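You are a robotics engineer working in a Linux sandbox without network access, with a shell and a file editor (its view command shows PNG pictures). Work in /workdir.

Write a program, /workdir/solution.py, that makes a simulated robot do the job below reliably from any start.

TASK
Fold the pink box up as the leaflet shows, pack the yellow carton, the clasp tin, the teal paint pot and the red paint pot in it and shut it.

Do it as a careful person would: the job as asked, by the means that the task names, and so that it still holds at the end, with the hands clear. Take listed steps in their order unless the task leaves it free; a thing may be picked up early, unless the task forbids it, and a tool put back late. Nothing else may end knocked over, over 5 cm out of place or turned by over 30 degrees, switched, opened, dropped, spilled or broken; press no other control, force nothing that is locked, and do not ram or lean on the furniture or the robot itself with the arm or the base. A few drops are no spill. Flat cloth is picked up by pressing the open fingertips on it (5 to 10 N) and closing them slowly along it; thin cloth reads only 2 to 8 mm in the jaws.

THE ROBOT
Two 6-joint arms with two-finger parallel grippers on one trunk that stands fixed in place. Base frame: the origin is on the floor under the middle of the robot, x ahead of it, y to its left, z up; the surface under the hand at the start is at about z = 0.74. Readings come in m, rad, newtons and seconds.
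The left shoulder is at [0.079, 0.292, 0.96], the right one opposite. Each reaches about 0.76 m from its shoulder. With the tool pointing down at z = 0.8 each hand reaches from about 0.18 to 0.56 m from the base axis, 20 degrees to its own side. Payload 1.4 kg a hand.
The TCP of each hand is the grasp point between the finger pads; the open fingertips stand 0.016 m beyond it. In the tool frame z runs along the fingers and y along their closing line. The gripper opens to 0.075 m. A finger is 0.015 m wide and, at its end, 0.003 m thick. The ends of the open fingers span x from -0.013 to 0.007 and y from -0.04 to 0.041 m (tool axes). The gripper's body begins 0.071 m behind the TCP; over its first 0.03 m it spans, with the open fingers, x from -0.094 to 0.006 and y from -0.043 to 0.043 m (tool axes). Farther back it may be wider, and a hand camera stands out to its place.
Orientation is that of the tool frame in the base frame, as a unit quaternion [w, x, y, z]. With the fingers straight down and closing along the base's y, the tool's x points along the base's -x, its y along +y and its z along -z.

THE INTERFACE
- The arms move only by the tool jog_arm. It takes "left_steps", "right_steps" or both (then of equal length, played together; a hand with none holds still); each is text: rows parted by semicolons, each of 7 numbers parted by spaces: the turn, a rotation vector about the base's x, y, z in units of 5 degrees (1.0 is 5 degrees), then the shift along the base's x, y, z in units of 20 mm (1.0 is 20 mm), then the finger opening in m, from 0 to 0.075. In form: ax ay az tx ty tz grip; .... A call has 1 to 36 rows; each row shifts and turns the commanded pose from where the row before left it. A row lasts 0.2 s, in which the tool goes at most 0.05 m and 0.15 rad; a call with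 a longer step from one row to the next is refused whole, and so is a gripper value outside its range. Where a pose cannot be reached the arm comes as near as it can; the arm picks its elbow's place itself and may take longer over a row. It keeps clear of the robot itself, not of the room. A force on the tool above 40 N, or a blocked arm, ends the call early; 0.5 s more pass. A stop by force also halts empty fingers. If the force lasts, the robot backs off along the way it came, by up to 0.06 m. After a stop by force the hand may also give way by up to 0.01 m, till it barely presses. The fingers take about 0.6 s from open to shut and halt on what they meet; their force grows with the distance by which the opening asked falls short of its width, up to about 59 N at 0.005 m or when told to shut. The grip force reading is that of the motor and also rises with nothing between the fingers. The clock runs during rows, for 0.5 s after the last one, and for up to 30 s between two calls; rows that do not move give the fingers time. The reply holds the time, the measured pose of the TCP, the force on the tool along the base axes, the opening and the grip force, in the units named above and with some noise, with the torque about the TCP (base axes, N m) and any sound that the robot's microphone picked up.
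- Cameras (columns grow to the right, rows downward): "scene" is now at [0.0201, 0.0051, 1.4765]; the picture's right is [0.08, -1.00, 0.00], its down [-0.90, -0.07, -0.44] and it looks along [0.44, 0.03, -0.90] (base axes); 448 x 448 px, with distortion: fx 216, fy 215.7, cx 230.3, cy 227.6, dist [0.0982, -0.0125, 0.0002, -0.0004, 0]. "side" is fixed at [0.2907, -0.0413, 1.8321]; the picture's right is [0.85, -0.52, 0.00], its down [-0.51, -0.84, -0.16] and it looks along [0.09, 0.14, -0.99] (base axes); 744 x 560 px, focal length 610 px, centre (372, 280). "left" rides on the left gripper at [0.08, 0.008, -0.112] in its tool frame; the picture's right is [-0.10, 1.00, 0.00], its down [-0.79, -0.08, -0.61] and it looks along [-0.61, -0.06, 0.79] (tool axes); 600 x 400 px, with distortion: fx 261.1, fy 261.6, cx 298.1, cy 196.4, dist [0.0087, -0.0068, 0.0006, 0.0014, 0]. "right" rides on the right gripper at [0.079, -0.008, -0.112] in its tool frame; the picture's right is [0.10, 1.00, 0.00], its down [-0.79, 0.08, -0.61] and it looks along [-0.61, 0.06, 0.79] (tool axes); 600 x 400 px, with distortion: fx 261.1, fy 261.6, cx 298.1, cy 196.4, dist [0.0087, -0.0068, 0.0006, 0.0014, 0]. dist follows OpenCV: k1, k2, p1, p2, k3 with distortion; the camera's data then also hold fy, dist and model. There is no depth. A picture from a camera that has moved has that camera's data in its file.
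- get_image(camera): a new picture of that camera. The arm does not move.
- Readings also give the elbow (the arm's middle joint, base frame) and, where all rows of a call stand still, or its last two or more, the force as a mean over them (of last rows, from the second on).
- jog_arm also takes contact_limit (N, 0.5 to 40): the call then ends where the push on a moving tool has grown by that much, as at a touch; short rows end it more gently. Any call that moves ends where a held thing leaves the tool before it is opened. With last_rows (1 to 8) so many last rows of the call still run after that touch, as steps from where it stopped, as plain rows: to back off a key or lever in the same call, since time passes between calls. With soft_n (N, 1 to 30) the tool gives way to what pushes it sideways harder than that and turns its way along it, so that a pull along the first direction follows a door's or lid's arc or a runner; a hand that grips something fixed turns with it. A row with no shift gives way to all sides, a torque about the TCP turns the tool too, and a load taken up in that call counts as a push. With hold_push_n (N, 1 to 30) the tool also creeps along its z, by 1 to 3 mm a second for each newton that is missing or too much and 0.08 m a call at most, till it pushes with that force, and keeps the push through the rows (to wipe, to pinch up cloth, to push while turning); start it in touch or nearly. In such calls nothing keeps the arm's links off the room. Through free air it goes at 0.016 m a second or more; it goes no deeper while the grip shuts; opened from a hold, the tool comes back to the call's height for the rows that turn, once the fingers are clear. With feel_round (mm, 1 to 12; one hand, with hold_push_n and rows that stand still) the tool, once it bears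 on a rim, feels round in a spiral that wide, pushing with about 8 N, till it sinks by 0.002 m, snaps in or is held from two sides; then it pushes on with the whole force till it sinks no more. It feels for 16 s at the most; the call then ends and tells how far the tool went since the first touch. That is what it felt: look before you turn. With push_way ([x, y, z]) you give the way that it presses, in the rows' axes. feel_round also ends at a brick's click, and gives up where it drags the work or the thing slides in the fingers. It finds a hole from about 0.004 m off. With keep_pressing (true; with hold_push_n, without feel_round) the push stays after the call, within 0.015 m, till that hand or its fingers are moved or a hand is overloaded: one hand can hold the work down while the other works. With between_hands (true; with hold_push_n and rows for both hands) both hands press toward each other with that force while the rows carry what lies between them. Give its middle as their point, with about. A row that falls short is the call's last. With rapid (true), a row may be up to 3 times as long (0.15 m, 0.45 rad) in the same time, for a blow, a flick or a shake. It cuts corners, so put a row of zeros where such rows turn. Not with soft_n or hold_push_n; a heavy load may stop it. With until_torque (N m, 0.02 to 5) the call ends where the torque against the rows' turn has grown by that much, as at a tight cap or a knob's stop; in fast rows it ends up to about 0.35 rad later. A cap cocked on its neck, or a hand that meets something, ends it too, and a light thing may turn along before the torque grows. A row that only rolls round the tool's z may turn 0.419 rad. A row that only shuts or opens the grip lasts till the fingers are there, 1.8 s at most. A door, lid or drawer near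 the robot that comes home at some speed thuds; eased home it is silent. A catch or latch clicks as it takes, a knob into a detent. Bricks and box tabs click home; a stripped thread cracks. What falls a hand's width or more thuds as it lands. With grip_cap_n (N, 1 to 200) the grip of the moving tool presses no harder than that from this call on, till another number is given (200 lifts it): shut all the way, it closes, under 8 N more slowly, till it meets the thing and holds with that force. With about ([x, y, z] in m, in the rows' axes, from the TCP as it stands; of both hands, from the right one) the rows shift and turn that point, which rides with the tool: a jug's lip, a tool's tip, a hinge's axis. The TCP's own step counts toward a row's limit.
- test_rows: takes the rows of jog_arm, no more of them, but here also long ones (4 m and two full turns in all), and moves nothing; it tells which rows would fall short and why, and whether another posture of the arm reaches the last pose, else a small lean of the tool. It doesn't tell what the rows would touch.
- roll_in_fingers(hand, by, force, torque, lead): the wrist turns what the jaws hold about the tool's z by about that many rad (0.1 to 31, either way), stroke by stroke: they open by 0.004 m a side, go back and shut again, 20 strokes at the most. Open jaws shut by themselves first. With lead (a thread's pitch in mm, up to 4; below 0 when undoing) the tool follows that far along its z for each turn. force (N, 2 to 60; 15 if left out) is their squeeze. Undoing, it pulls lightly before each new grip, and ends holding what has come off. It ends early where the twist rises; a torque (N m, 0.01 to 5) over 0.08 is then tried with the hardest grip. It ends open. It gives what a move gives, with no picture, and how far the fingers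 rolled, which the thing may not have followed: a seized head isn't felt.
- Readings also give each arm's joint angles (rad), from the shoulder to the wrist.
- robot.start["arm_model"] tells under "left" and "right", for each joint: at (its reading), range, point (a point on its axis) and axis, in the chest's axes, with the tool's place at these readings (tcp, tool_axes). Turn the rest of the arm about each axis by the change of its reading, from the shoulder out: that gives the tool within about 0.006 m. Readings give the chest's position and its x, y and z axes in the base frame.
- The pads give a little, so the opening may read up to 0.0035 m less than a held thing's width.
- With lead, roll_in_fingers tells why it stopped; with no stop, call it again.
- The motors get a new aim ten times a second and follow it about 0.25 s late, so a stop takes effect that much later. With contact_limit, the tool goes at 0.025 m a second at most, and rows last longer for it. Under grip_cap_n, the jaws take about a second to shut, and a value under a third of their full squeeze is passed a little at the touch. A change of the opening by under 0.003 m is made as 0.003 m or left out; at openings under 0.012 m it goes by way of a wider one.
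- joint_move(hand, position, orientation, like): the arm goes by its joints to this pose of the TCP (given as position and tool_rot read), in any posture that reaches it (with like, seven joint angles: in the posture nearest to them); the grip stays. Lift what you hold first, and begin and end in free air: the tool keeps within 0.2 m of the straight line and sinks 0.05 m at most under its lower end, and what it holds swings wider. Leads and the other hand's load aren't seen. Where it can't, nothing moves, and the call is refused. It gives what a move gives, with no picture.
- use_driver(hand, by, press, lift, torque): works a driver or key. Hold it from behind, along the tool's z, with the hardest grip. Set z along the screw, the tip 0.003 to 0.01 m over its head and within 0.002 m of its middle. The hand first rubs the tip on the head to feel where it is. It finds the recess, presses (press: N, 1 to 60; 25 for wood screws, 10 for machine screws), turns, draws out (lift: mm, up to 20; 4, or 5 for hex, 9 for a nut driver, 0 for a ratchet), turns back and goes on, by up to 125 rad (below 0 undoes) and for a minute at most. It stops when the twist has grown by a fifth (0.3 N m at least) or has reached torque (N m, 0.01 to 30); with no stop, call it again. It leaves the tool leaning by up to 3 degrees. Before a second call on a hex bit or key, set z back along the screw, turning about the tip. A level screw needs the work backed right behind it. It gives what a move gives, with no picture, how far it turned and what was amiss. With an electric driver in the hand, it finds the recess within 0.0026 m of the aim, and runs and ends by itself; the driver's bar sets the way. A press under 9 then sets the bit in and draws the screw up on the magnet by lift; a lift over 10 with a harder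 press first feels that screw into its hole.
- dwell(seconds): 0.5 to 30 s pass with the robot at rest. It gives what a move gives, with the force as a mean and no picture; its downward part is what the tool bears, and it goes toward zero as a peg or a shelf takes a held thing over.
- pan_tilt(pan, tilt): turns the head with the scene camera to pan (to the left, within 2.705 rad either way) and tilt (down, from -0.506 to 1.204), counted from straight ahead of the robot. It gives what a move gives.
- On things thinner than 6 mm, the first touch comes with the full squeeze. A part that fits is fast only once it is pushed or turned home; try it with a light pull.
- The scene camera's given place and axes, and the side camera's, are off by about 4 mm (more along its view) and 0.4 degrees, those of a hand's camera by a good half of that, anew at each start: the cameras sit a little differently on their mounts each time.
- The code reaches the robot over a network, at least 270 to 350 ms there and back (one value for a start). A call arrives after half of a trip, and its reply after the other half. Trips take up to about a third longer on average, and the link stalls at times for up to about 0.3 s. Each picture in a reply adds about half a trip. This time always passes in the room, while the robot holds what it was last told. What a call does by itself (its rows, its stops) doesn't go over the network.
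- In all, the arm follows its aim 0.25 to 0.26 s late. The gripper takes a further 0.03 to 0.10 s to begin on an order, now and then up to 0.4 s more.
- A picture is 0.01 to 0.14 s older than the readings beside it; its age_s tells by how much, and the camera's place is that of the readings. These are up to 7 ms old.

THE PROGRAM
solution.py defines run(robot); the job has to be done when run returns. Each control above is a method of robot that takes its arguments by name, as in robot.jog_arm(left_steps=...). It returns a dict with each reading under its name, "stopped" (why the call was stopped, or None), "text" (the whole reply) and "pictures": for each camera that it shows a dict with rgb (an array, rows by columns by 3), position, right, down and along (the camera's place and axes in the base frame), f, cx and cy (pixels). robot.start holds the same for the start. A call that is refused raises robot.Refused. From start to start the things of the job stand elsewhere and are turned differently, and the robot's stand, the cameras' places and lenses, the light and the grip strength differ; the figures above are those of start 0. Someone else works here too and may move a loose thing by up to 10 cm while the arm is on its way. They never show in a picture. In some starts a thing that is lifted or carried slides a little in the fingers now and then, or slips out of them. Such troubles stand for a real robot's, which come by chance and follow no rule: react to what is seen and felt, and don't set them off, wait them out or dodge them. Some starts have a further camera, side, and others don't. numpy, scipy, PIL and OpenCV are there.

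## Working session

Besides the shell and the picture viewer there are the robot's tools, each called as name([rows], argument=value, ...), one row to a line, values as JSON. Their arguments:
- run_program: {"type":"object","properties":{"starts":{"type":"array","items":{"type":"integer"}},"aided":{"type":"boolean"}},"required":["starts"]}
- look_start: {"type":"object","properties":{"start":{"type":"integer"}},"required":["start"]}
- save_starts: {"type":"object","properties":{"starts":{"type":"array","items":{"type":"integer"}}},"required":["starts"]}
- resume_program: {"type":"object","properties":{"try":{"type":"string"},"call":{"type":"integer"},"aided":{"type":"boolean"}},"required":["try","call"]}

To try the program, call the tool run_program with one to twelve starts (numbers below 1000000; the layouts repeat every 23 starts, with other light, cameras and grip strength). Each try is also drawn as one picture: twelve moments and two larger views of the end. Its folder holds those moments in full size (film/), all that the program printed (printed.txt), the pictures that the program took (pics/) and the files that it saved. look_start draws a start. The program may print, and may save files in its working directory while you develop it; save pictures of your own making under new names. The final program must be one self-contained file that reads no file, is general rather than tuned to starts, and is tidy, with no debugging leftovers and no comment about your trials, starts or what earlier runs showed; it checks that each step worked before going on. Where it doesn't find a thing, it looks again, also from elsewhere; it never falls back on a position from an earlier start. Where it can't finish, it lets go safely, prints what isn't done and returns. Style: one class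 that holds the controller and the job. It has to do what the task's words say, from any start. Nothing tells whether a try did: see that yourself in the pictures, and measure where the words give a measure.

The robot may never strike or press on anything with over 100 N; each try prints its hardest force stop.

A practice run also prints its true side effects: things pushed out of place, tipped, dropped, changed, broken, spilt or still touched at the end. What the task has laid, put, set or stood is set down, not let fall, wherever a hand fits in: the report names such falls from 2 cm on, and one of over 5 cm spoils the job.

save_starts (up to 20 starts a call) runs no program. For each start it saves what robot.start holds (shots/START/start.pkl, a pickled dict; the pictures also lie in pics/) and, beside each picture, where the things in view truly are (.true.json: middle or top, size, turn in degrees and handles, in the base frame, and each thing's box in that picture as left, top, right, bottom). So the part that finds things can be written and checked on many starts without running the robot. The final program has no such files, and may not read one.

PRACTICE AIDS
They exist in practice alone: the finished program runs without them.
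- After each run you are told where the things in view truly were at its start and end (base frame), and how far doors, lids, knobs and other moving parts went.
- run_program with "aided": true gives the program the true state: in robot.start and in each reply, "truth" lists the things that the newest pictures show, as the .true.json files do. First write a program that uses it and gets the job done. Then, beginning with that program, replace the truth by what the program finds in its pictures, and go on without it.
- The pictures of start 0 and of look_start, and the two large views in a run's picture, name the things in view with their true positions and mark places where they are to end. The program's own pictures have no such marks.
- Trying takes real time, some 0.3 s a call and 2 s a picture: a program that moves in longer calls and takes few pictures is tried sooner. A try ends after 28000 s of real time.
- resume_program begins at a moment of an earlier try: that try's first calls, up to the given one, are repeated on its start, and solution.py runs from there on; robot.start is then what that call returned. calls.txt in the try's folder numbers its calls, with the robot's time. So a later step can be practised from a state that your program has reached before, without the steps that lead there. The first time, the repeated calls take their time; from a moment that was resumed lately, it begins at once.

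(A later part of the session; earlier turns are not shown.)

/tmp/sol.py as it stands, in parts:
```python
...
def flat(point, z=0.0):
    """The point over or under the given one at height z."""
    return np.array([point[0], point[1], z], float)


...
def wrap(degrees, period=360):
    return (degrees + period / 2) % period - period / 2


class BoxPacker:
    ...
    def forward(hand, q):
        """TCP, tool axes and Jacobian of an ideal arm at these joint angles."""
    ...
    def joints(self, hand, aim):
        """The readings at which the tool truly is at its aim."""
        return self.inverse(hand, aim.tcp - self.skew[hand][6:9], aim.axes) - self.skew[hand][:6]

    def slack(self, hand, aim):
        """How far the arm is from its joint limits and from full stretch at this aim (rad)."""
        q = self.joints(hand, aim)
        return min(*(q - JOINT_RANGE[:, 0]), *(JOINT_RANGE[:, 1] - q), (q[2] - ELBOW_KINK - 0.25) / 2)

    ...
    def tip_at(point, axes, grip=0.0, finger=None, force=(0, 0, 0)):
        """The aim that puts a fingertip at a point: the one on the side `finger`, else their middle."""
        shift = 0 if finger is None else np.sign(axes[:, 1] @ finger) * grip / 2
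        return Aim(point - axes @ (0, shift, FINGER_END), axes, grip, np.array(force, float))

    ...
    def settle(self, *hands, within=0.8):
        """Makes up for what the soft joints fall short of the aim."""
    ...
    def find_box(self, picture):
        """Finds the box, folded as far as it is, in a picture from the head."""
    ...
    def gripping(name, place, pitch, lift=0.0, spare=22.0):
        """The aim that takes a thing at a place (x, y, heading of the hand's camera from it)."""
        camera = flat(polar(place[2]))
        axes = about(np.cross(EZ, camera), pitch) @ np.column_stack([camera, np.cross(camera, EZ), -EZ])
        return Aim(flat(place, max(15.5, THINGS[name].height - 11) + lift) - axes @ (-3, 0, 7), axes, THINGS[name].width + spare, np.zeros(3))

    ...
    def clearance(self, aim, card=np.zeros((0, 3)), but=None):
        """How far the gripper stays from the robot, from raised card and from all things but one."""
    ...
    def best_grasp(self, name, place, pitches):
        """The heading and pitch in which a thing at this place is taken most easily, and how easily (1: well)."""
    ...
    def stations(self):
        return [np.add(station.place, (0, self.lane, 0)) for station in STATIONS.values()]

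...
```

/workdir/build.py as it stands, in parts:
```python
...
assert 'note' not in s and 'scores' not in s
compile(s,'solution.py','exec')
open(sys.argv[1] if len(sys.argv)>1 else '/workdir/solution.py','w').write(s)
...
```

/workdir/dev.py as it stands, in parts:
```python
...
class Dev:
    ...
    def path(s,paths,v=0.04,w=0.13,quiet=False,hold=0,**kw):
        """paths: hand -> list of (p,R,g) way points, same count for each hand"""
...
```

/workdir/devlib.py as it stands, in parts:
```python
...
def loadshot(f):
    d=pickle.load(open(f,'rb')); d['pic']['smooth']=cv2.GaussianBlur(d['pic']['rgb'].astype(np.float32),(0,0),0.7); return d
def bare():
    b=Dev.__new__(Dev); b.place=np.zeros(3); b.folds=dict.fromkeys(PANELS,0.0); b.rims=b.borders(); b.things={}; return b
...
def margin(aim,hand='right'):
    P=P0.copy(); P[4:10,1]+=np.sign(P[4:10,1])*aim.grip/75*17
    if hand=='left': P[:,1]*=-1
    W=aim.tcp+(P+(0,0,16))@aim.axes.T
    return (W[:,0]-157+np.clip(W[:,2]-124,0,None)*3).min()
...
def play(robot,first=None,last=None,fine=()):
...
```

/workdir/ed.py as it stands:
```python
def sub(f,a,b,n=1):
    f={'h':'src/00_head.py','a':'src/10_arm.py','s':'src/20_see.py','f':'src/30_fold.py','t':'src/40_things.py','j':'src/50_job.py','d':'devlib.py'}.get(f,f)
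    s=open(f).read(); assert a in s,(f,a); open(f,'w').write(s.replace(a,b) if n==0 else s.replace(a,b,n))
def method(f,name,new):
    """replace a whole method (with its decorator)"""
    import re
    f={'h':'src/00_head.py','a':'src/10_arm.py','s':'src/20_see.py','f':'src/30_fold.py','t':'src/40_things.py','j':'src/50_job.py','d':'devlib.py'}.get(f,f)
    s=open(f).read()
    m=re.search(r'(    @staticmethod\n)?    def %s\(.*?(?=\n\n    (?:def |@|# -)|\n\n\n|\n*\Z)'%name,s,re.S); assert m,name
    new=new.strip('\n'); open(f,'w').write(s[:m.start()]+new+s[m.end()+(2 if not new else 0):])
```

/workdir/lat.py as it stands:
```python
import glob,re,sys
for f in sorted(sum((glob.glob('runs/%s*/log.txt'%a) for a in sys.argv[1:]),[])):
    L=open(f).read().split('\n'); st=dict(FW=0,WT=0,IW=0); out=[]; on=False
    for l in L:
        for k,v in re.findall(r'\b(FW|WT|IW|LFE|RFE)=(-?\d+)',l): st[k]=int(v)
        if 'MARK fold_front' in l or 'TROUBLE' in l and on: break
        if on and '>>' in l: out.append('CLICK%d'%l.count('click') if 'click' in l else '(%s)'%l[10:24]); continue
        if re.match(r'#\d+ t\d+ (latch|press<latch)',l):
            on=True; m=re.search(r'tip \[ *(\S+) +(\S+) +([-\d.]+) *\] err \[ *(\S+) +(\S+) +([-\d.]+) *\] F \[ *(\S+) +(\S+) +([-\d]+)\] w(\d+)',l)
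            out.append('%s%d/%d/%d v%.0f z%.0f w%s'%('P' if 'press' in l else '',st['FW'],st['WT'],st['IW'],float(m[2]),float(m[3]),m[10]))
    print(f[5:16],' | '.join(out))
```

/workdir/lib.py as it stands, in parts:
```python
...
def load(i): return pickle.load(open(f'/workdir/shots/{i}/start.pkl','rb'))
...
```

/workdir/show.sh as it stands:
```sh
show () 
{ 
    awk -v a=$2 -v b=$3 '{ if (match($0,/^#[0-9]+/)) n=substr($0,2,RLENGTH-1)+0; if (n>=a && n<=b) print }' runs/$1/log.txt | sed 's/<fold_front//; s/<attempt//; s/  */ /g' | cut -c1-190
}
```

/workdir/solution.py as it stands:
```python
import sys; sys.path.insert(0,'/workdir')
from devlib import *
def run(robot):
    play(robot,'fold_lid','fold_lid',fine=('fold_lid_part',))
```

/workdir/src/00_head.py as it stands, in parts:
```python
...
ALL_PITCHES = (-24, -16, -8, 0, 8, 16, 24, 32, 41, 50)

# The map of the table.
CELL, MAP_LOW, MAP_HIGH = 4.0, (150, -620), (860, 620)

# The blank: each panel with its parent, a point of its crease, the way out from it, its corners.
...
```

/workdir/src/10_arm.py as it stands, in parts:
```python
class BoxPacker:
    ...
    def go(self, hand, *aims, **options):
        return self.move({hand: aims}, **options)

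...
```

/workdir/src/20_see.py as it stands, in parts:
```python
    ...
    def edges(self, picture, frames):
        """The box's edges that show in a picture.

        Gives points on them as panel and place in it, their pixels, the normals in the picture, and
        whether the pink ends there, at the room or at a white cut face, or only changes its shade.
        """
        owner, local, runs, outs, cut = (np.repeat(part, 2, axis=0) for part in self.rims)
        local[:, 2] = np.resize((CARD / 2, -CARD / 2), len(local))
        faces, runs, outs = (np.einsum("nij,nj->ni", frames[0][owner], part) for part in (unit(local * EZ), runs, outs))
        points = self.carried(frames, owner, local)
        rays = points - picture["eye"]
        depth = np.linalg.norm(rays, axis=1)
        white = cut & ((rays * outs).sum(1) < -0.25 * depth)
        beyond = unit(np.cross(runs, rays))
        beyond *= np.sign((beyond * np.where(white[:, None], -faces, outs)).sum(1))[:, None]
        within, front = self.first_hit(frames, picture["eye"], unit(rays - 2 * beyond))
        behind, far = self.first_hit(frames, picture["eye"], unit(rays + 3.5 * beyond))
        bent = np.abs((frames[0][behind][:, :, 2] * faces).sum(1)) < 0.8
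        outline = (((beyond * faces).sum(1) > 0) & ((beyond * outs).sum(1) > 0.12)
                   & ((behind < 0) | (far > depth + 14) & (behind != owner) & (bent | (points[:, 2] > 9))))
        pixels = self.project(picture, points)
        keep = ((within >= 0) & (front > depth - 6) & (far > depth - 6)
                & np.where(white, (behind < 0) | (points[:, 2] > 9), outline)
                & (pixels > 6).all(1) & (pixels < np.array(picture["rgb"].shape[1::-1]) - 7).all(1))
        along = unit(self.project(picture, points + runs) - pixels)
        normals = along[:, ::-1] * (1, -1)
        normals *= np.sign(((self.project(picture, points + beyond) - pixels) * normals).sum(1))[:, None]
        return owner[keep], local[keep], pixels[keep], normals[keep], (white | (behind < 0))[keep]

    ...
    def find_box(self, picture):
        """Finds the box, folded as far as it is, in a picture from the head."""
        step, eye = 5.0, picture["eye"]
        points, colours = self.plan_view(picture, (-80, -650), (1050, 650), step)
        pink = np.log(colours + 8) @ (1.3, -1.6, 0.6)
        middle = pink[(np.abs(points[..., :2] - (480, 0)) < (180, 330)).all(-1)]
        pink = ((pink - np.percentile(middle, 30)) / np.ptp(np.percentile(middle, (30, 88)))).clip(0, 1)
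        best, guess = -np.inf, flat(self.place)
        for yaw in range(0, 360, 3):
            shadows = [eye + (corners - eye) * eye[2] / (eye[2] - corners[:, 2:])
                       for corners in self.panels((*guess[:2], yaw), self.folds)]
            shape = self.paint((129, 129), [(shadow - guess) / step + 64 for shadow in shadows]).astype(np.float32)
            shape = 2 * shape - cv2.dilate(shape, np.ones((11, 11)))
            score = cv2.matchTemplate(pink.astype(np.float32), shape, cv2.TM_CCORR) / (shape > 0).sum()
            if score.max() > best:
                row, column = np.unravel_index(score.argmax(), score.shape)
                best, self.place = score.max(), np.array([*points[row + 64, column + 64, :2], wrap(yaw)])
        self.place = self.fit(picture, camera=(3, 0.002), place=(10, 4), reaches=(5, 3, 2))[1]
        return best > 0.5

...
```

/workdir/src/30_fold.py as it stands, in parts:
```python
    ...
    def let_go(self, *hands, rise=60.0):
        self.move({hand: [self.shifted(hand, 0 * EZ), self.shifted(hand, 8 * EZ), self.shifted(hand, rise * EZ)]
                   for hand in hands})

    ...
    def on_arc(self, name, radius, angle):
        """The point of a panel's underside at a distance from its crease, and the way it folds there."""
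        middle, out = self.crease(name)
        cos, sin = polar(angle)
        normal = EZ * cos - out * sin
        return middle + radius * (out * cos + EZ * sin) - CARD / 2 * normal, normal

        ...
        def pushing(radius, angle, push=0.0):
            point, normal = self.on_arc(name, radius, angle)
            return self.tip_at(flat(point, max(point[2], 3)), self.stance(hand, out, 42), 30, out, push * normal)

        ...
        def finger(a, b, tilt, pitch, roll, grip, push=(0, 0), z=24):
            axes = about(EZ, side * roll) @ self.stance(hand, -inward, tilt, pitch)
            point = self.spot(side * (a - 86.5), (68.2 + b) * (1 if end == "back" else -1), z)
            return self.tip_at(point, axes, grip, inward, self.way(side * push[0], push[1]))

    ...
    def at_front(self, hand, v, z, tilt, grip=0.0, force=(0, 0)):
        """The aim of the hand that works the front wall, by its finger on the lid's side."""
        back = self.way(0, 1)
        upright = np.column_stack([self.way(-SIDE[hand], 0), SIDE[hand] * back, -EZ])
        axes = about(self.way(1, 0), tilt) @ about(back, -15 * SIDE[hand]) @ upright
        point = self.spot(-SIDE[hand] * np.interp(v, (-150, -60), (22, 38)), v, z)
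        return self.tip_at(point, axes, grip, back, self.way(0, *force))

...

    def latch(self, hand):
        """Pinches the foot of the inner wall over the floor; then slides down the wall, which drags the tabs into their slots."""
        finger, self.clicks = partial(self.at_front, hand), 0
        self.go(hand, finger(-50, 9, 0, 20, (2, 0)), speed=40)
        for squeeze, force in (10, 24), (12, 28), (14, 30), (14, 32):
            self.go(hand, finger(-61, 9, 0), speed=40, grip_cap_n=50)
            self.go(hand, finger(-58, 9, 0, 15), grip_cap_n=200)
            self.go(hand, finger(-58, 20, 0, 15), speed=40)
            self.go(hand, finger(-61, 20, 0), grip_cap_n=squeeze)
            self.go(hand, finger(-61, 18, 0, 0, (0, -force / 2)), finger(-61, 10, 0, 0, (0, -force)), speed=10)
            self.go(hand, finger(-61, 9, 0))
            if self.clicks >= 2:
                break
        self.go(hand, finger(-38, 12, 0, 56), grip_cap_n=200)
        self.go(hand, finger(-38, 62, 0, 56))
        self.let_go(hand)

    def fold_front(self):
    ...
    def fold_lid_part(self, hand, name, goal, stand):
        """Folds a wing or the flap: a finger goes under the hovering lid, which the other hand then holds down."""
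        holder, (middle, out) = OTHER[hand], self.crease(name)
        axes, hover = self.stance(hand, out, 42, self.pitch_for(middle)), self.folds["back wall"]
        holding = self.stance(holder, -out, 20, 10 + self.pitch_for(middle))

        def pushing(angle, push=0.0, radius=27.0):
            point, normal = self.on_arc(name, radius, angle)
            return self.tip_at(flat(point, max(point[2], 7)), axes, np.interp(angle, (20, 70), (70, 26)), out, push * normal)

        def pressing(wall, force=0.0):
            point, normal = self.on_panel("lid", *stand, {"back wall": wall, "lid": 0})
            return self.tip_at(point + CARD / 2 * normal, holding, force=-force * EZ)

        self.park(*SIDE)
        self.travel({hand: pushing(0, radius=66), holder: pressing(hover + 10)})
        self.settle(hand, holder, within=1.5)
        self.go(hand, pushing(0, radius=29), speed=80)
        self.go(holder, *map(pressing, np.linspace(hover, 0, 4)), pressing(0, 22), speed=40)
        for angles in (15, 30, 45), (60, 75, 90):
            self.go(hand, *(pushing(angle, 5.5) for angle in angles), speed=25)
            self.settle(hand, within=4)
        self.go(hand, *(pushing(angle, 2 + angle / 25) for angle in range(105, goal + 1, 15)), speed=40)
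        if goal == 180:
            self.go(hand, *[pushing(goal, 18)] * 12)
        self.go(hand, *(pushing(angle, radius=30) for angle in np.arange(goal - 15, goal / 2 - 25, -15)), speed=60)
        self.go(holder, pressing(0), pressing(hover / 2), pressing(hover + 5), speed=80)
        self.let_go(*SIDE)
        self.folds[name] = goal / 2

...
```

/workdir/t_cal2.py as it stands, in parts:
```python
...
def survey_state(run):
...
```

```bash
cd /workdir && . ./show.sh; show 062_start50 289 372 | sed 's/fold_lid_part<repeat<fold_lid/P/; s/<fold_lid_part<repeat//; s/move<fold_lid_part//; s/<genexpr>//' | cut -c1-130
```

```text
#289 t576 travel<park<fold_lid_part r tip [271.2 -97.4 264.8] err [ 0.5 0.5 -0.1] F [-1 1 2] w0 | 357 -7 1 y-90 t0
#290 t580 travel l tip [-122.1 182.8 29.8] err [-0.1 -0.2 -0.7] F [ 0 -1 2] w70 r tip [-11.9 171.3 55.2] err [ 0. -0.4 0.9] F [ 4 
#291 t581 P l tip [-84.5 182.3 29.3] err [ 0.5 -0.8 -1.1] F [-1 -5 2] w70 | 357 -7 1 y-90 t0
#292 t583 r tip [-12. 180.1 38.4] err [0. 0.6 2.2] F [ 3 -5 0] w0 | 357 -7 1 y-90 t0
#293 t584 r tip [-11.5 183.3 27.2] err [0.5 0.8 2. ] F [ 0 -2 1] w0 | 357 -7 7 y-90 t5
#294 t585 r tip [-12.2 184.7 15.5] err [-0.2 0.4 1.6] F [ 3 -5 2] w0 BW=16 | 359 -8 21 y-90 t13
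#295 t586 r tip [-14. 187.3 8.6] err [-1.9 2.2 5.9] F [ 0 -1 5] w0 LW=7 RW=2 | 363 -8 24 y-90 t16
#296 t588 r tip [ -9.3 179.3 -3.1] err [ 2.7 -5.4 -5.4] F [ 3 -5 23] w0 LW=10 | 361 -11 20 y-89 t15
#297 t589 l tip [-84.8 183.2 28.3] err [-2.2 0.1 -2. ] F [-7 -6 -2] w70 | 361 -11 20 y-89 t15
#298 t590 l tip [-86.5 183.8 29.1] err [-2.9 0.7 -4.8] F [-4 -1 -6] w62 LW=16 | 361 -11 20 y-89 t15
#299 t592 l tip [-89.5 183.5 29.1] err [-4.9 0.4 -6.1] F [-5 0 -5] w48 LW=24 | 361 -11 20 y-89 t15
#300 t593 settle l tip [-87.7 183.3 32.5] err [-3.3 0.2 -2.8] F [-6 -1 -5] w48 LW=29 | 361 -11 20 y-89 t15
#301 t594 settle l tip [-81.8 183.4 38.8] err [2.1 0.5 3.1] F [-5 -4 -2] w48 LW=44 | 361 -11 20 y-89 t15
#302 t596 l tip [-80.2 183.1 39.6] err [3.1 0.1 3.7] F [-5 4 -3] w35 LW=60 | 361 -11 20 y-89 t15
#303 t597 l tip [-75.5 183. 40.1] err [4.8 0. 4.2] F [-4 -4 -1] w26 LW=78 | 361 -11 20 y-89 t15
#304 t598 l tip [-68.7 183.1 40.6] err [4.6 0.1 3.4] F [-6 -5 0] w26 LW=92 | 361 -11 20 y-89 t15
#305 t600 settle l tip [-69.3 183.1 40.5] err [4.1 0.2 3.4] F [-5 -3 0] w26 | 361 -11 20 y-89 t15
#306 t600 settle l tip [-69.8 182.8 40.3] err [ 3.5 -0.2 3.1] F [-2 6 1] w26 | 361 -11 20 y-89 t15
#307 t602 settle l tip [-71.7 183.1 39.2] err [1.8 0.1 2.2] F [-4 -5 1] w26 LW=89 | 361 -11 20 y-89 t15
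#308 t603 l tip [-64.6 182.8 38.5] err [ 1.8 -0.2 2. ] F [-5 -5 4] w26 LW=101 | 361 -11 20 y-89 t15
#309 t604 l tip [-62.7 181.2 29.7] err [-2.5 -1.8 -4. ] F [-6 -6 3] w26 LW=110 | 361 -11 20 y-89 t15
#310 t605 l tip [-64.4 181.9 20.3] err [-9.6 -1. -9. ] F [-7 -1 3] w26 LW=112 | 361 -11 20 y-89 t15
#311 t606 l tip [-62.2 181.1 17.4] err [-12. -1.8 -6.6] F [-12 -5 16] w26 LW=123 | 361 -11 21 y-89 t15
#312 t607 l tip [-58.5 181. 11.5] err [-11.4 -1.8 -6.1] F [-11 -3 15] w26 LW=172 | 361 -11 21 y-89 t15
#313 t608 l tip [-59.6 181.2 10.3] err [-13.6 -1.6 -4.8] F [-11 -3 20] w25 | 361 -11 21 y-89 t15
#314 t609 l tip [-60.2 179.9 7.6] err [-14.1 -3. -7.4] F [-12 -2 28] w25 | 361 -11 21 y-89 t15
#315 t610 l tip [-51.4 184.6 17.9] err [-7.3 1.6 -0.7] F [-4 1 3] w26 LW=166 | 361 -11 20 y-89 t15
#316 t611 l tip [-53.3 185. 23.2] err [-6. 1.8 -2.6] F [-1 5 0] w26 LW=150 | 361 -11 20 y-89 t15
#317 t612 l tip [-58. 185.2 28.7] err [-5.6 2.1 -3.2] F [-1 4 -2] w26 LW=130 | 361 -11 20 y-89 t15
#318 t614 l tip [-63.5 183.4 32.8] err [-4.8 0.4 -3.5] F [ 1 3 -3] w26 LW=114 | 361 -11 20 y-89 t15
#319 t615 l tip [-69.1 182.2 35.5] err [-3.2 -0.7 -3.5] F [ 2 5 -3] w26 LW=102 | 361 -11 20 y-89 t15
#320 t616 l tip [-77.2 181.6 36.9] err [-3.5 -1.3 -2.9] F [ 1 5 -3] w26 LW=98 | 361 -11 20 y-89 t15
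#321 t617 l tip [-84.3 182.3 35.8] err [-2.9 -0.7 -2.7] F [ 2 3 -2] w26 | 361 -11 20 y-89 t15
#322 t618 r tip [-15. 186.9 5.9] err [-2.8 1.9 3.3] F [ 4 -6 2] w0 | 361 -10 20 y-89 t15
#323 t619 r tip [-12.9 182.9 18.3] err [-0.8 -0.6 -1.3] F [-1 2 -2] w0 | 360 -10 15 y-89 t11
#324 t621 r tip [-11.6 176.8 44.7] err [ 0.4 0.8 -0.7] F [-4 5 -3] w0 | 360 -10 15 y-89 t11
#325 t622 let_go l tip [-84.8 182. 95.8] err [-3.3 -0.9 -2.7] F [ 1 1 -3] w26 r tip [-11.7 176.2 104.9] err [ 0.3 0.3 -0.5] F [-1 
#326 t626 travel<park<look l tip [-289.4 -98.3 264.4] err [ 0.1 -0.4 -0.6] F [-1 0 0] w26 | 359 -10 1 y-89 t0
#327 t628 travel<glance<look r tip [ -7.1 62.1 158.6] err [0.3 0.2 0.2] F [-3 2 0] w0 | 359 -10 1 y-89 t0
 LOOK #328 share 0.96 [356.9 -13.3 -88.7] err [-2.1 -3.3 0.3] LW 102/97
#329 t633 travel<park<fold_lid_part r tip [ 264.3 -107.9 264.9] err [ 0. -0.3 0. ] F [-1 2 3] w0 | 359 -10 1 y-89 t0
#330 t637 travel r tip [122.3 183.2 32.6] err [0.3 0.2 2.2] F [0 0 2] w70 l tip [ 11.9 171.3 54.3] err [-0.1 -0.6 -0. ] F [-1 -2 2
#331 t638 settle r tip [121.9 182.7 30.4] err [-0.1 -0.3 -0. ] F [0 1 2] w70 | 359 -10 1 y-89 t0
#332 t639 P r tip [ 84.8 183.2 29.9] err [-0.2 0.2 -0.5] F [ 0 -5 1] w70 | 359 -10 1 y-89 t0
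#333 t641 l tip [ 12.5 179.3 35.4] err [ 0.5 -0.3 -0.7] F [-2 -5 1] w0 | 359 -10 1 y-89 t0
#334 t642 l tip [ 12.9 183.1 25.3] err [0.9 0.5 0.1] F [-4 -7 3] w0 | 359 -10 9 y-90 t5
#335 t643 l tip [ 13.5 185.1 15.3] err [1.5 0.7 1.3] F [-4 -5 3] w0 | 361 -7 28 y-90 t16
#336 t644 l tip [ 15.4 187.6 8.5] err [3.3 2.4 5.7] F [-3 -4 6] w0 BW=15 RW=8 | 364 -11 22 y-90 t15
#337 t646 l tip [ 9.6 179.4 -3.5] err [-2.4 -5.4 -5.9] F [-2 -4 24] w0 RW=12 | 362 -8 19 y-90 t14
#338 t647 r tip [ 87.6 184.9 27.3] err [ 5. 1.8 -2.9] F [ 5 -6 -2] w71 | 362 -8 19 y-90 t14
#339 t648 r tip [ 89. 184.8 29.7] err [ 5.4 1.7 -4.2] F [ 3 6 -7] w62 RW=21 | 363 -8 19 y-90 t14
#340 t650 r tip [ 89.8 184.6 30.7] err [ 5.3 1.5 -4.5] F [ 6 5 -4] w48 RW=32 | 363 -8 19 y-90 t14
#341 t650 settle r tip [ 84.1 184.5 36.6] err [-0.1 1.4 1. ] F [ 6 4 -3] w48 RW=46 | 363 -8 19 y-90 t14
#342 t652 r tip [ 82.3 184.5 37.2] err [-1.4 1.4 1.5] F [ 5 6 -4] w35 RW=62 | 363 -8 19 y-90 t14
#343 t653 r tip [ 78.6 184.2 37.2] err [-1.9 1.2 1.5] F [ 5 -2 0] w26 RW=80 | 363 -8 19 y-90 t14
#344 t654 r tip [ 71.7 184.2 37.7] err [-1.8 1.1 0.6] F [ 5 2 -1] w26 RW=95 | 363 -8 19 y-90 t14
#345 t656 r tip [ 62.5 183. 38.5] err [-3.9 -0. 2. ] F [ 4 -4 2] w26 RW=114 | 363 -8 19 y-90 t14
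#346 t656 r tip [ 56.6 182.6 35.6] err [-3.1 -0.3 1.5] F [ 5 -3 2] w26 RW=125 | 363 -8 19 y-90 t14
#347 t658 r tip [ 51.2 182.7 29.8] err [-2.7 -0.2 -0.3] F [ 4 -6 4] w26 RW=141 | 363 -8 19 y-90 t14
#348 t659 r tip [ 47.6 182.4 24. ] err [-1.9 -0.6 -0.6] F [2 0 4] w26 RW=155 | 363 -8 19 y-90 t14
#349 t660 r tip [ 45.5 182.3 15.5] err [-1.1 -0.6 -2.6] F [ 1 -1 6] w26 RW=172 | 363 -8 19 y-90 t14
#350 t661 r tip [ 45.8 182.5 14.2] err [ 0.5 -0.4 -1.5] F [ 4 -4 10] w25 | 363 -8 19 y-90 t14
#351 t662 r tip [ 47. 180.6 10.8] err [ 1.6 -2.3 -4.8] F [ 3 -2 17] w25 | 363 -8 19 y-90 t14
#352 t663 r tip [ 41.9 183.9 21.3] err [-1.6 0.9 2.2] F [ 2 0 -2] w26 RW=167 | 363 -8 19 y-90 t14
#353 t664 r tip [ 44.2 183.9 28.3] err [-2.5 0.8 2.1] F [-1 5 -1] w26 RW=154 | 363 -8 19 y-90 t14
#354 t665 r tip [ 48.5 184. 34.5] err [-3.2 0.9 2.2] F [ 0 2 -1] w26 RW=141 | 363 -8 19 y-90 t14
#355 t666 r tip [ 54.8 183.8 39.7] err [-3.3 0.8 2.9] F [-1 5 -3] w26 RW=128 | 363 -8 19 y-90 t14
#356 t668 r tip [ 61.6 183.2 41.9] err [-3.9 0.2 2.4] F [-1 4 -2] w26 RW=118 | 363 -8 19 y-90 t14
#357 t669 r tip [ 70.1 182.4 42.3] err [-3.2 -0.5 2.2] F [-2 5 -3] w26 RW=106 | 363 -8 19 y-90 t14
#358 t670 r tip [ 78. 182.1 41. ] err [-3. -0.8 2.2] F [ 0 3 -2] w26 RW=98 | 363 -8 19 y-90 t14
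#359 t671 l tip [ 16.3 186.7 5.7] err [4. 1.6 3.1] F [-5 -6 4] w0 | 364 -9 19 y-90 t14
#360 t672 l tip [ 12. 182.1 16.6] err [-0.1 -1.4 -2.9] F [ 2 3 -3] w0 | 362 -9 13 y-90 t9
#361 t674 l tip [ 11.9 175.9 42.9] err [-0.2 -0.1 -2.5] F [ 3 4 -2] w0 | 361 -9 4 y-90 t2
#362 t675 let_go l tip [ 11.9 175.9 102.5] err [-0. -0.2 -2.9] F [ 2 4 -3] w0 r tip [ 76.9 181.7 100.8] err [-4. -1.1 2. ] F [ 0 1
#363 t679 travel<park<look l tip [-294.8 -93.9 262.9] err [ 0.7 0.9 -2.1] F [ 0 -2 -2] w0 | 361 -9 1 y-90 t0
#364 t682 travel<glance<look r tip [ -8.4 61.6 160. ] err [ 0. -0.5 1.6] F [-3 4 2] w0 | 361 -9 1 y-90 t0
 LOOK #365 share 0.95 [359.6 -12.8 -89.3] err [-1.4 -3.8 0.7] RW 101/97
#366 t686 travel<park<grasp_side r tip [ 267. -105.6 266. ] err [1. 1.6 1. ] F [-2 1 2] w0 | 361 -9 1 y-90 t0
#367 t690 travel<grasp_side<fold_lid l tip [-85.1 20.8 13. ] err [ 1.4 0.8 -1. ] F [-1 -1 3] w44 | 361 -9 1 y-90 t0
#368 t691 settle<grasp_side<fold_lid l tip [-87.8 18.7 12. ] err [-1.3 -1.3 -2. ] F [-3 -3 1] w44 | 361 -9 1 y-90 t0
#369 t692 settle<grasp_side<fold_lid l tip [-86.6 19.3 13.5] err [-0.1 -0.7 -0.5] F [ 1 2 -2] w44 | 361 -9 1 y-90 t0
#370 t695 grasp_side<fold_lid l tip [-85.8 19.7 14.4] err [ 0.7 -0.3 0.4] F [0 1 0] w2 | 362 -12 2 y-89 t0
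#371 t700 carry<fold_lid l tip [-43.5 128.8 16.3] err [-0.2 1.4 2.3] F [-3 -7 0] w2 | 402 53 3 y-179 t1
#372 t701 settle<carry<fold_lid l tip [-43.2 128.2 15.3] err [0.1 0.8 1.3] F [0 0 1] w2 | 401 53 2 y-179 t0
```

```bash
cd /workdir && python - <<'EOF'
from ed import *
sub('f','''        for angles in (15, 30, 45), (60, 75, 90):
            self.go(hand, *(pushing(angle, 5.5) for angle in angles), speed=25)
            self.settle(hand, within=4)
        self.go(hand, *(pushing(angle, 2 + angle / 25) for angle in range(105, goal + 1, 15)), speed=40)
''','''        for angle in range(15, goal + 1, 15):
            self.go(hand, pushing(angle, max(5.5, 2 + angle / 25) * (angle > self.folds[name])), speed=30)
            if angle in (45, 90, 120):
                self.settle(hand, within=4)
''')
sub('f','''        def pushing(angle, push=0.0, radius=27.0):
            point, normal = self.on_arc(name, radius, angle)
''','''        def pushing(angle, push=0.0, radius=None):
            point, normal = self.on_arc(name, radius or np.interp(angle, (90, 135), (27, 31)), angle)
''')
method('f','latch','''
    def latch(self, hand):
        """Pinches the inner wall home over the floor and slides down it, which drags its tabs into their slots."""
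        finger, self.clicks = partial(self.at_front, hand), 0
        self.go(hand, finger(-50, 10, 0, 20, (2, 0)), speed=40)
        for squeeze, force in (10, 24), (12, 28), (14, 30), (14, 32):
            self.go(hand, finger(-57, 12, 0, 16), finger(-57, 20, 0, 16), speed=40, grip_cap_n=200)
            for cap in 45, squeeze:
                self.go(hand, finger(-61, 20, 0), grip_cap_n=cap)
            self.go(hand, finger(-61, 18, 0, 0, (0, -force / 2)), finger(-61, 10, 0, 0, (0, -force)), speed=10)
            self.go(hand, finger(-61, 9, 0))
            if self.clicks >= 2:
                break
        self.go(hand, finger(-38, 12, 0, 56), grip_cap_n=200)
        self.go(hand, finger(-38, 62, 0, 56))
        self.let_go(hand)
''')
sub('s','''        best, guess = -np.inf, flat(self.place)
''','''        pink[points[..., 0] < HIDDEN] = 0.5
        best, guess = -np.inf, flat(self.place)
''')
sub('h','''# The map of the table.
CELL, MAP_LOW, MAP_HIGH = 4.0, (150, -620), (860, 620)
''','''# The map of the table, and how far out the trunk hides the table from the head.
CELL, MAP_LOW, MAP_HIGH, HIDDEN = 4.0, (150, -620), (860, 620), 200.0
''')
open('solution.py','w').write('''import sys; sys.path.insert(0,'/workdir')
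from devlib import *
def run(robot):
    play(robot,'fold_front','fold_front')
''')
EOF
python - <<'EOF'
from devlib import *
from t_cal2 import survey_state
b=bare()
for r in sorted(glob.glob('runs/060_*'))+sorted(glob.glob('runs/058_*')):
    d=loadshot(sorted(glob.glob(r+'/shot_*.pkl'))[0]); T=d['T']['pink box']; true=np.array([T['centre'][0]*1e3,T['centre'][1]*1e3,T['yaw']])
    b.place=np.zeros(3); ok=b.find_box(d['pic']); print(r[5:],ok,true,b.place-true,end=' | ')
    print()
st,d=survey_state('060_start67'); b.__dict__.update(st['d'])
print(b.things)
for n,p in b.things.items(): print(n,b.best_grasp(n,p,ALL_PITCHES))
n='yellow carton'; p=b.things[n]
for heading in p[2],p[2]+180:
    for pitch in (0,16,24,32,41,50,58):
        a=[b.gripping(n,(*p[:2],heading),pitch,l) for l in (0,55)]
        print(heading,pitch,[round(b.slack('right',x),3) for x in a],b.joints('right',a[0]),b.clearance(a[0],but=n))
EOF
```

```text
060_start47 True [461.  35. -91.] [-8.5  1.4 -0.2] | 
060_start50 True [548. 127.  77.] [ 1.2 -4.4  0.5] | 
060_start51 True [ 464.   82. -109.] [-6.5 -3.3  0.5] | 
060_start56 True [364. 108. -62.] [ 3.2 -7.9 -0.5] | 
060_start57 True [401. -45. -85.] [-4.8  0.7  0. ] | 
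060_start60 True [336.  -3. -89.] [32.2 -4.9  0.9] | 
060_start61 True [356. 110. -94.] [ 0.6 -1.   0.5] | 
060_start62 True [513.   8.  89.] [3.7 1.7 0.4] | 
060_start63 True [431. -88. -88.] [-2.1  0.2  0.8] | 
060_start64 True [414. -18. -88.] [3.4 3.9 0.1] | 
060_start65 True [346.  19. -67.] [-5.4  2.7 -0.6] | 
060_start67 True [ 360. -100.  -54.] [5.6 8.4 0.6] | 
058_start47 True [461.  35. -91.] [-8.1  1.3 -0.2] | 
058_start49 True [363. 109. -77.] [ 3.  -0.2 -1.1] | 
058_start50 True [548. 127.  77.] [ 1.3 -4.2  0.5] | 
058_start51 True [ 464.   82. -109.] [-6.6 -3.3  0.5] | 
058_start52 True [ 420.  -22. -106.] [7.2 1.8 0.3] | 
058_start53 True [454.  56. -90.] [-12.5  -2.6  -0.4] | 
058_start54 True [ 367.  -72. -124.] [-5.7 -3.2 -0. ] | 
058_start55 True [443. -21. -63.] [-7.2 -2.9  0.1] | 
058_start56 True [364. 108. -62.] [ 3.2 -7.8 -0.5] | 
058_start57 True [401. -45. -85.] [-4.6  0.7  0. ] | 
058_start58 True [491. -89. -29.] [-7.   3.1 -0.4] | 
058_start59 True [ 470.   37. -124.] [-7.3 -4.5 -0.2] | 
{'yellow carton': array([ 657.5, -244. ,   66. ]), 'teal paint pot': array([265., 168.,   0.]), 'red paint pot': array([518. , 204.5,   0. ]), 'clasp tin': array([ 324.5, -303. ,    0. ])}
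yellow carton (np.float64(-114.0), 50, np.float64(-0.06592375189713173))
teal paint pot (np.float64(120.0), 24, 1)
red paint pot (np.float64(165.0), 24, 1)
clasp tin (np.float64(-180.0), 16, 1)
66.0 0 [np.float64(-0.039), np.float64(-0.039)] [0.  1.4 0.4 1.3 1.5 2. ] 95.0
66.0 16 [np.float64(-0.047), np.float64(-0.047)] [0.1 1.4 0.4 1.5 1.8 2.1] 95.0
66.0 24 [np.float64(-0.106), np.float64(-0.112)] [0.1 1.4 0.4 1.6 1.9 2.2] 95.0
66.0 32 [np.float64(-0.175), np.float64(-0.196)] [0.2 1.4 0.4 1.6 2.  2.2] 95.0
66.0 41 [np.float64(-0.268), np.float64(-0.303)] [0.2 1.5 0.4 1.8 2.1 2.3] 95.0
66.0 50 [np.float64(-0.379), np.float64(-0.425)] [0.2 1.5 0.4 1.9 2.2 2.4] 95.0
66.0 58 [np.float64(-0.494), np.float64(-0.548)] [0.2 1.5 0.4 2.  2.3 2.6] 95.0
246.0 0 [np.float64(-0.039), np.float64(-0.039)] [ 0.1  1.4  0.4  1.3  1.5 -1. ] 95.0
246.0 16 [np.float64(-0.039), np.float64(-0.039)] [ 0.1  1.4  0.4  1.2  1.3 -1.1] 95.0
246.0 24 [np.float64(-0.039), np.float64(-0.039)] [ 0.   1.4  0.4  1.1  1.2 -1.1] 95.0
246.0 32 [np.float64(-0.039), np.float64(-0.039)] [-0.   1.4  0.4  1.1  1.  -1.1] 95.0
246.0 41 [np.float64(-0.039), np.float64(-0.039)] [-0.1  1.4  0.4  1.   0.9 -1.1] 95.0
246.0 50 [np.float64(0.042), np.float64(-0.01)] [-0.1  1.4  0.6  0.8  0.7 -1.1] 95.0
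246.0 58 [np.float64(0.138), np.float64(0.124)] [-0.1  1.3  0.8  0.6  0.6 -1. ] 95.0
```

resume_program(try="060_start64", call=181, aided=true)

```text
start 64: the program ran to its end; ended at 421 s after 35 calls; force stops 0; side effects: kit box left side is still touched; picture: runs/063_start64/film.png
truly, at the start (base frame, m): pink box middle [0.414, -0.018, 0.741], turned -88.0 degrees; yellow carton middle [0.413, -0.213, 0.753], turned -147.0 degrees; pink box inside top [0.415, -0.018, 0.743], turned -88.0 degrees; clasp tin middle [0.691, -0.198, 0.751], turned -95.0 degrees; teal paint pot middle [0.573, 0.161, 0.756], turned 174.0 degrees; red paint pot middle [0.39, 0.242, 0.756], turned -135.0 degrees; pink box left front ear middle [0.314, 0.088, 0.741], turned to -0.0 degrees (shut 90.0, open 0.0); pink box right front ear middle [0.32, -0.13, 0.741], turned to -0.0 degrees (shut 90.0, open 0.0); pink box right side middle [0.417, -0.127, 0.741], turned to 0.0 degrees (shut 90.0, open 0.0); pink box left side middle [0.411, 0.091, 0.741], turned to 0.0 degrees (shut 90.0, open 0.0); pink box front wall middle [0.319, -0.021, 0.741], turned to -0.0 degrees (shut 90.0, open 0.0); pink box wall top middle [0.294, -0.022, 0.741], turned to -0.0 degrees (shut 90.0, open 0.0); pink box inner wall middle [0.268, -0.023, 0.741], turned to -0.0 degrees (shut 90.0, open 0.0); pink box right back ear middle [0.511, -0.124, 0.741], turned to 0.0 degrees (shut 90.0, open 0.0); pink box left back ear middle [0.504, 0.093, 0.741], turned to 0.0 degrees (shut 90.0, open 0.0); pink box back wall middle [0.508, -0.016, 0.741], turned to -0.0 degrees (shut 90.0, open 0.0)
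truly, at the end (base frame, m): pink box middle [0.398, 0.003, 0.742], turned -45.0 degrees; yellow carton middle [0.343, -0.38, 0.753], turned -179.0 degrees; pink box inside top [0.399, 0.005, 0.743], turned -45.0 degrees; clasp tin middle [0.691, -0.198, 0.751], turned -95.0 degrees; teal paint pot middle [0.522, 0.287, 0.756], turned -172.0 degrees; red paint pot middle [0.39, 0.242, 0.756], turned -135.0 degrees; pink box left side middle [0.337, 0.064, 0.764], turned to 91.4 degrees (shut 90.0, open 0.0); pink box left back ear middle [0.406, 0.098, 0.763], turned to 80.8 degrees (shut 90.0, open 0.0); pink box left front ear middle [0.309, -0.005, 0.763], turned to 89.6 degrees (shut 90.0, open 0.0); pink box wall top middle [0.35, -0.045, 0.787], turned to 81.0 degrees (shut 90.0, open 0.0); pink box right front ear middle [0.392, -0.086, 0.765], turned to 89.6 degrees (shut 90.0, open 0.0); pink box back wall middle [0.465, 0.07, 0.742], turned to 0.7 degrees (shut 90.0, open 0.0); pink box inner wall middle [0.353, -0.042, 0.766], turned to 98.0 degrees (shut 90.0, open 0.0); pink box front wall middle [0.348, -0.048, 0.764], turned to 89.4 degrees (shut 90.0, open 0.0); pink box right side middle [0.46, -0.058, 0.765], turned to 88.9 degrees (shut 90.0, open 0.0); pink box right back ear middle [0.492, 0.011, 0.765], turned to 82.7 degrees (shut 90.0, open 0.0)
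truly, parts that move: pink box left front ear turns from 90 (shut) to 0 (open) degrees: -0 at the start, -0 to 90.5 on the way, 89.6 at the end; pink box right front ear turns from 90 (shut) to 0 (open) degrees: -0 at the start, -0 to 98.4 on the way, 89.6 at the end; pink box right side turns from 90 (shut) to 0 (open) degrees: 0 at the start, 0 to 90.6 on the way, 88.9 at the end; pink box left side turns from 90 (shut) to 0 (open) degrees: 0 at the start, 0 to 92 on the way, 91.4 at the end; pink box front wall turns from 90 (shut) to 0 (open) degrees: -0 at the start, -0 to 90.7 on the way, 89.4 at the end; pink box wall top turns from 90 (shut) to 0 (open) degrees: -0 at the start, -0 to 98.4 on the way, 81 at the end; pink box inner wall turns from 90 (shut) to 0 (open) degrees: -0 at the start, -0 to 110.1 on the way, 98 at the end; pink box right back ear turns from 90 (shut) to 0 (open) degrees: 0 at the start, 0 to 82.9 on the way, 82.7 at the end
fold_front#216 t421
```

View /workdir/runs/060_start67/film.png

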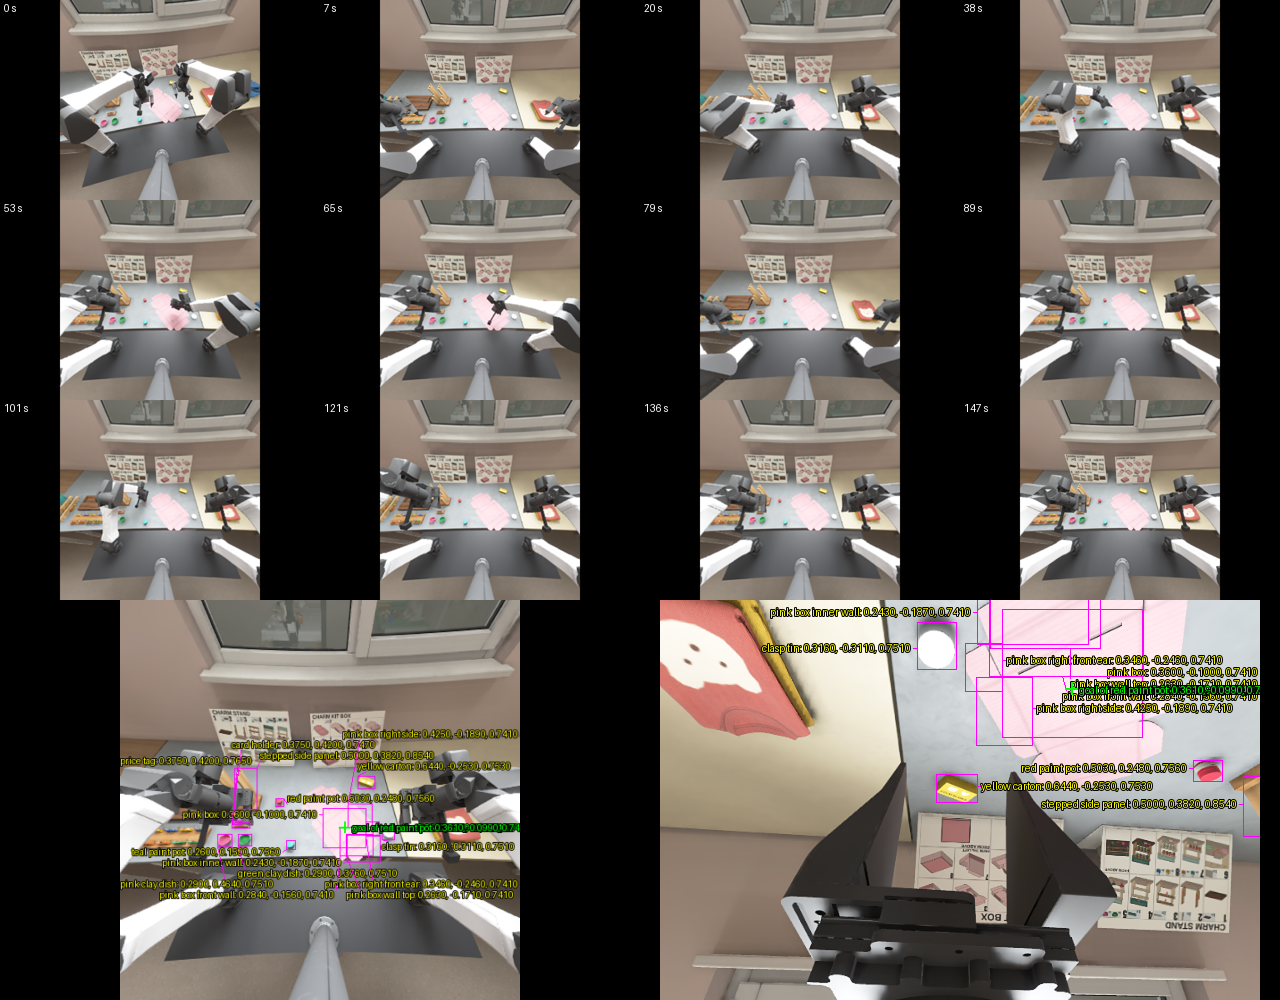

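```bash
cd /workdir && python lat.py 063; python - <<'EOF'
from devlib import *
b=bare(); b.skew={h:np.zeros(15) for h in SIDE}
for pitch in 16,24,33,41,50:
    o=[]
    for off in 0,30,60,90:
        r=max(r for r in range(300,800,2) if min(b.slack('right',b.gripping('yellow carton',(60+r,-300,180+off),pitch,l)) for l in (0,55))>0.0)
        o.append(r)
    ax=b.gripping('yellow carton',(600,-300,180),pitch).axes
    r=max(r for r in range(300,800,2) if b.slack('right',b.tip_at(np.array([60+r,-300,36]),ax))>0.0)
    print(pitch,o,'press',r)
import json
for s in range(23):
    fs=glob.glob(f'shots/{s}/pics/*scene*.true.json')
    if not fs: continue
    t=json.load(open(fs[0])); t=t['things'] if isinstance(t,dict) else t
    o=[]
    for x in t:
        if x['name'] in THINGS:
            c=np.array(x['centre'][:2])*1e3; d=c-(60,300*SIDE[THINGS[x['name']].hand]); r=np.linalg.norm(d)
            if r>520: o.append('%s r%.0f off%.0f'%(x['name'],r,wrap(x['yaw']-np.degrees(np.arctan2(d[1],d[0])),180)))
    print(s,o)
EOF
```

```text
063_start64 88/78/87 v-56 z10 w20 | 88/73/98 v-63 z19 w14 | 88/70/110 v-64 z19 w8 | 88/70/110 v-64 z19 w9 | CLICK2 | 90/82/99 v-66 z6 w9 | 90/82/99 v-64 z8 w9 | 90/82/99 v-66 z11 w56 | 90/82/99 v-67 z61 w56
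16 [550, 546, 536, 520] press 554
24 [586, 576, 552, 518] press 590
33 [626, 610, 570, 514] press 630
41 [658, 640, 586, 508] press 664
50 [692, 670, 602, 494] press 700
0 []
1 ['clasp tin r632 off81']
2 []
3 []
4 ['red paint pot r542 off38']
5 ['clasp tin r566 off19']
6 ['teal paint pot r523 off-52']
7 ['yellow carton r540 off26']
8 []
9 []
10 []
11 ['clasp tin r570 off-89']
12 []
13 []
14 []
15 []
16 []
17 ['clasp tin r570 off-49']
18 ['clasp tin r639 off76', 'teal paint pot r531 off9']
19 []
20 ['teal paint pot r547 off-56', 'red paint pot r603 off-6']
21 ['yellow carton r586 off57']
22 ['clasp tin r535 off34']
```

```bash
cd /workdir && python - <<'EOF'
from ed import *
sub('s','''        keep = ((within >= 0) & (front > depth - 6) & (far > depth - 6)
''','''        keep = ((within >= 0) & (front > depth - 6) & (far > depth - 6) & ("q" in picture or points[:, 0] > HIDDEN)
''')
EOF
python - <<'EOF'
from devlib import *
b=bare()
for r in sorted(glob.glob('runs/060_*'))+sorted(glob.glob('runs/058_*')):
    d=loadshot(sorted(glob.glob(r+'/shot_*.pkl'))[0]); T=d['T']['pink box']; true=np.array([T['centre'][0]*1e3,T['centre'][1]*1e3,T['yaw']])
    f=b.fit; pre=[]
    b.fit=lambda *a,**k:(pre.append(b.place.copy()),f(*a,**k))[1]
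    b.place=np.zeros(3); ok=b.find_box(d['pic']); del b.fit
    print(r[5:],ok,true,pre[0]-true,b.place-true)
EOF
```

```text
060_start47 True [461.  35. -91.] [4. 0. 1.] [-8.5  1.4 -0.2]
060_start50 True [548. 127.  77.] [ 2. -2.  1.] [ 1.2 -4.4  0.5]
060_start51 True [ 464.   82. -109.] [-4. -7.  1.] [-6.5 -3.3  0.5]
060_start56 True [364. 108. -62.] [16. -3. -1.] [ 3.3 -7.8 -0.5]
060_start57 True [401. -45. -85.] [4. 0. 1.] [-4.8  0.7  0. ]
060_start60 True [336.  -3. -89.] [19. -2. -1.] [ 8.  -1.8  0.2]
060_start61 True [356. 110. -94.] [4. 0. 1.] [ 0.6 -1.1  0.5]
060_start62 True [513.   8.  89.] [7. 2. 1.] [3.7 1.7 0.4]
060_start63 True [431. -88. -88.] [ 4. -2.  1.] [-2.1  0.2  0.8]
060_start64 True [414. -18. -88.] [6. 3. 1.] [3.4 3.9 0.1]
060_start65 True [346.  19. -67.] [ 4.  6. -2.] [-5.3  2.7 -0.6]
060_start67 True [ 360. -100.  -54.] [15. 10.  0.] [5.5 8.4 0.6]
058_start47 True [461.  35. -91.] [4. 0. 1.] [-8.1  1.3 -0.2]
058_start49 True [363. 109. -77.] [12.  1. -1.] [ 3.2 -0.1 -1.1]
058_start50 True [548. 127.  77.] [ 2. -2.  1.] [ 1.3 -4.2  0.5]
058_start51 True [ 464.   82. -109.] [-4. -7.  1.] [-6.6 -3.3  0.5]
058_start52 True [ 420.  -22. -106.] [10.  2.  1.] [7.2 1.8 0.3]
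058_start53 True [454.  56. -90.] [ 1. -1.  0.] [-12.5  -2.6  -0.4]
058_start54 True [ 367.  -72. -124.] [-7. -3.  1.] [-5.3 -3.4  0. ]
058_start55 True [443. -21. -63.] [ 7. -4.  0.] [-7.2 -2.9  0.1]
058_start56 True [364. 108. -62.] [16. -3. -1.] [ 3.4 -7.7 -0.5]
058_start57 True [401. -45. -85.] [4. 0. 1.] [-4.6  0.7  0. ]
058_start58 True [491. -89. -29.] [-1.  4. -1.] [-7.   3.1 -0.4]
058_start59 True [ 470.   37. -124.] [-5. -7.  1.] [-7.3 -4.5 -0.2]
```

```bash
cd /workdir && python - <<'EOF'
from devlib import *
from t_cal2 import survey_state
import devlib
for r in sorted(glob.glob('runs/060_*')):
    st,d=survey_state(r[5:]); b=bare(); b.__dict__.update(st['d']); b.things={}
    b.place=b.stations()[1]; o=[]
    for v,z,t in (-179,12,30),(-176,8,30),(-160,30,36),(-140,55,38):
        a=b.at_front('right',v,z,t); tcp,ax,_=b.forward('right',b.joints('right',a)); c=a._replace(tcp=tcp,axes=ax)
        o.append('%5.1f/%5.1f/%5.1f'%(b.clearance(a),b.clearance(c),margin(c)))
    print(r[5:],b.lane,*o)
EOF
```

```text
060_start47 40.0  18.9/ 25.2/ 27.2  21.0/ 27.3/ 29.3  25.2/ 31.4/ 36.0  50.6/ 57.8/ 49.8
060_start50 -8.0  18.9/ 16.8/ 20.3  21.0/ 19.0/ 22.5  25.2/ 23.1/ 29.3  50.6/ 48.9/ 43.1
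060_start51 40.0  18.9/ 29.3/ 28.6  21.0/ 31.4/ 30.7  25.2/ 35.4/ 37.3  50.6/ 58.7/ 51.4
060_start56 36.0  18.9/ 25.5/ 24.3  21.0/ 27.6/ 26.5  25.2/ 31.7/ 33.2  50.6/ 55.3/ 47.1
060_start57 -35.0  18.9/ 19.4/ 21.9  21.0/ 21.5/ 24.0  25.2/ 26.1/ 30.7  50.6/ 52.7/ 44.5
060_start60 -35.0  18.9/ -6.1/ -4.3  21.0/ -4.0/ -2.2  25.2/  0.3/  4.8  50.6/ 24.9/ 18.8
060_start61 40.0  18.9/ 18.4/ 18.8  21.0/ 20.6/ 21.0  25.2/ 24.6/ 27.6  50.6/ 50.1/ 41.6
060_start62 -2.0  18.9/ 18.2/ 18.6  21.0/ 20.3/ 20.8  25.2/ 29.7/ 27.3  50.6/ 49.1/ 41.1
060_start63 -35.0  18.9/ 17.6/ 21.3  21.0/ 19.7/ 23.5  25.2/ 23.8/ 30.2  50.6/ 51.3/ 43.9
060_start64 2.0  18.9/ 16.3/ 18.6  21.0/ 18.4/ 20.8  25.2/ 22.6/ 27.5  50.6/ 47.9/ 41.4
060_start65 -35.0  18.9/ 29.3/ 28.5  21.0/ 31.4/ 30.6  25.2/ 35.5/ 37.4  50.6/ 58.8/ 51.4
060_start67 -35.0  18.9/ 16.6/ 17.1  21.0/ 18.8/ 19.2  25.2/ 22.8/ 25.9  50.6/ 47.5/ 39.9
```

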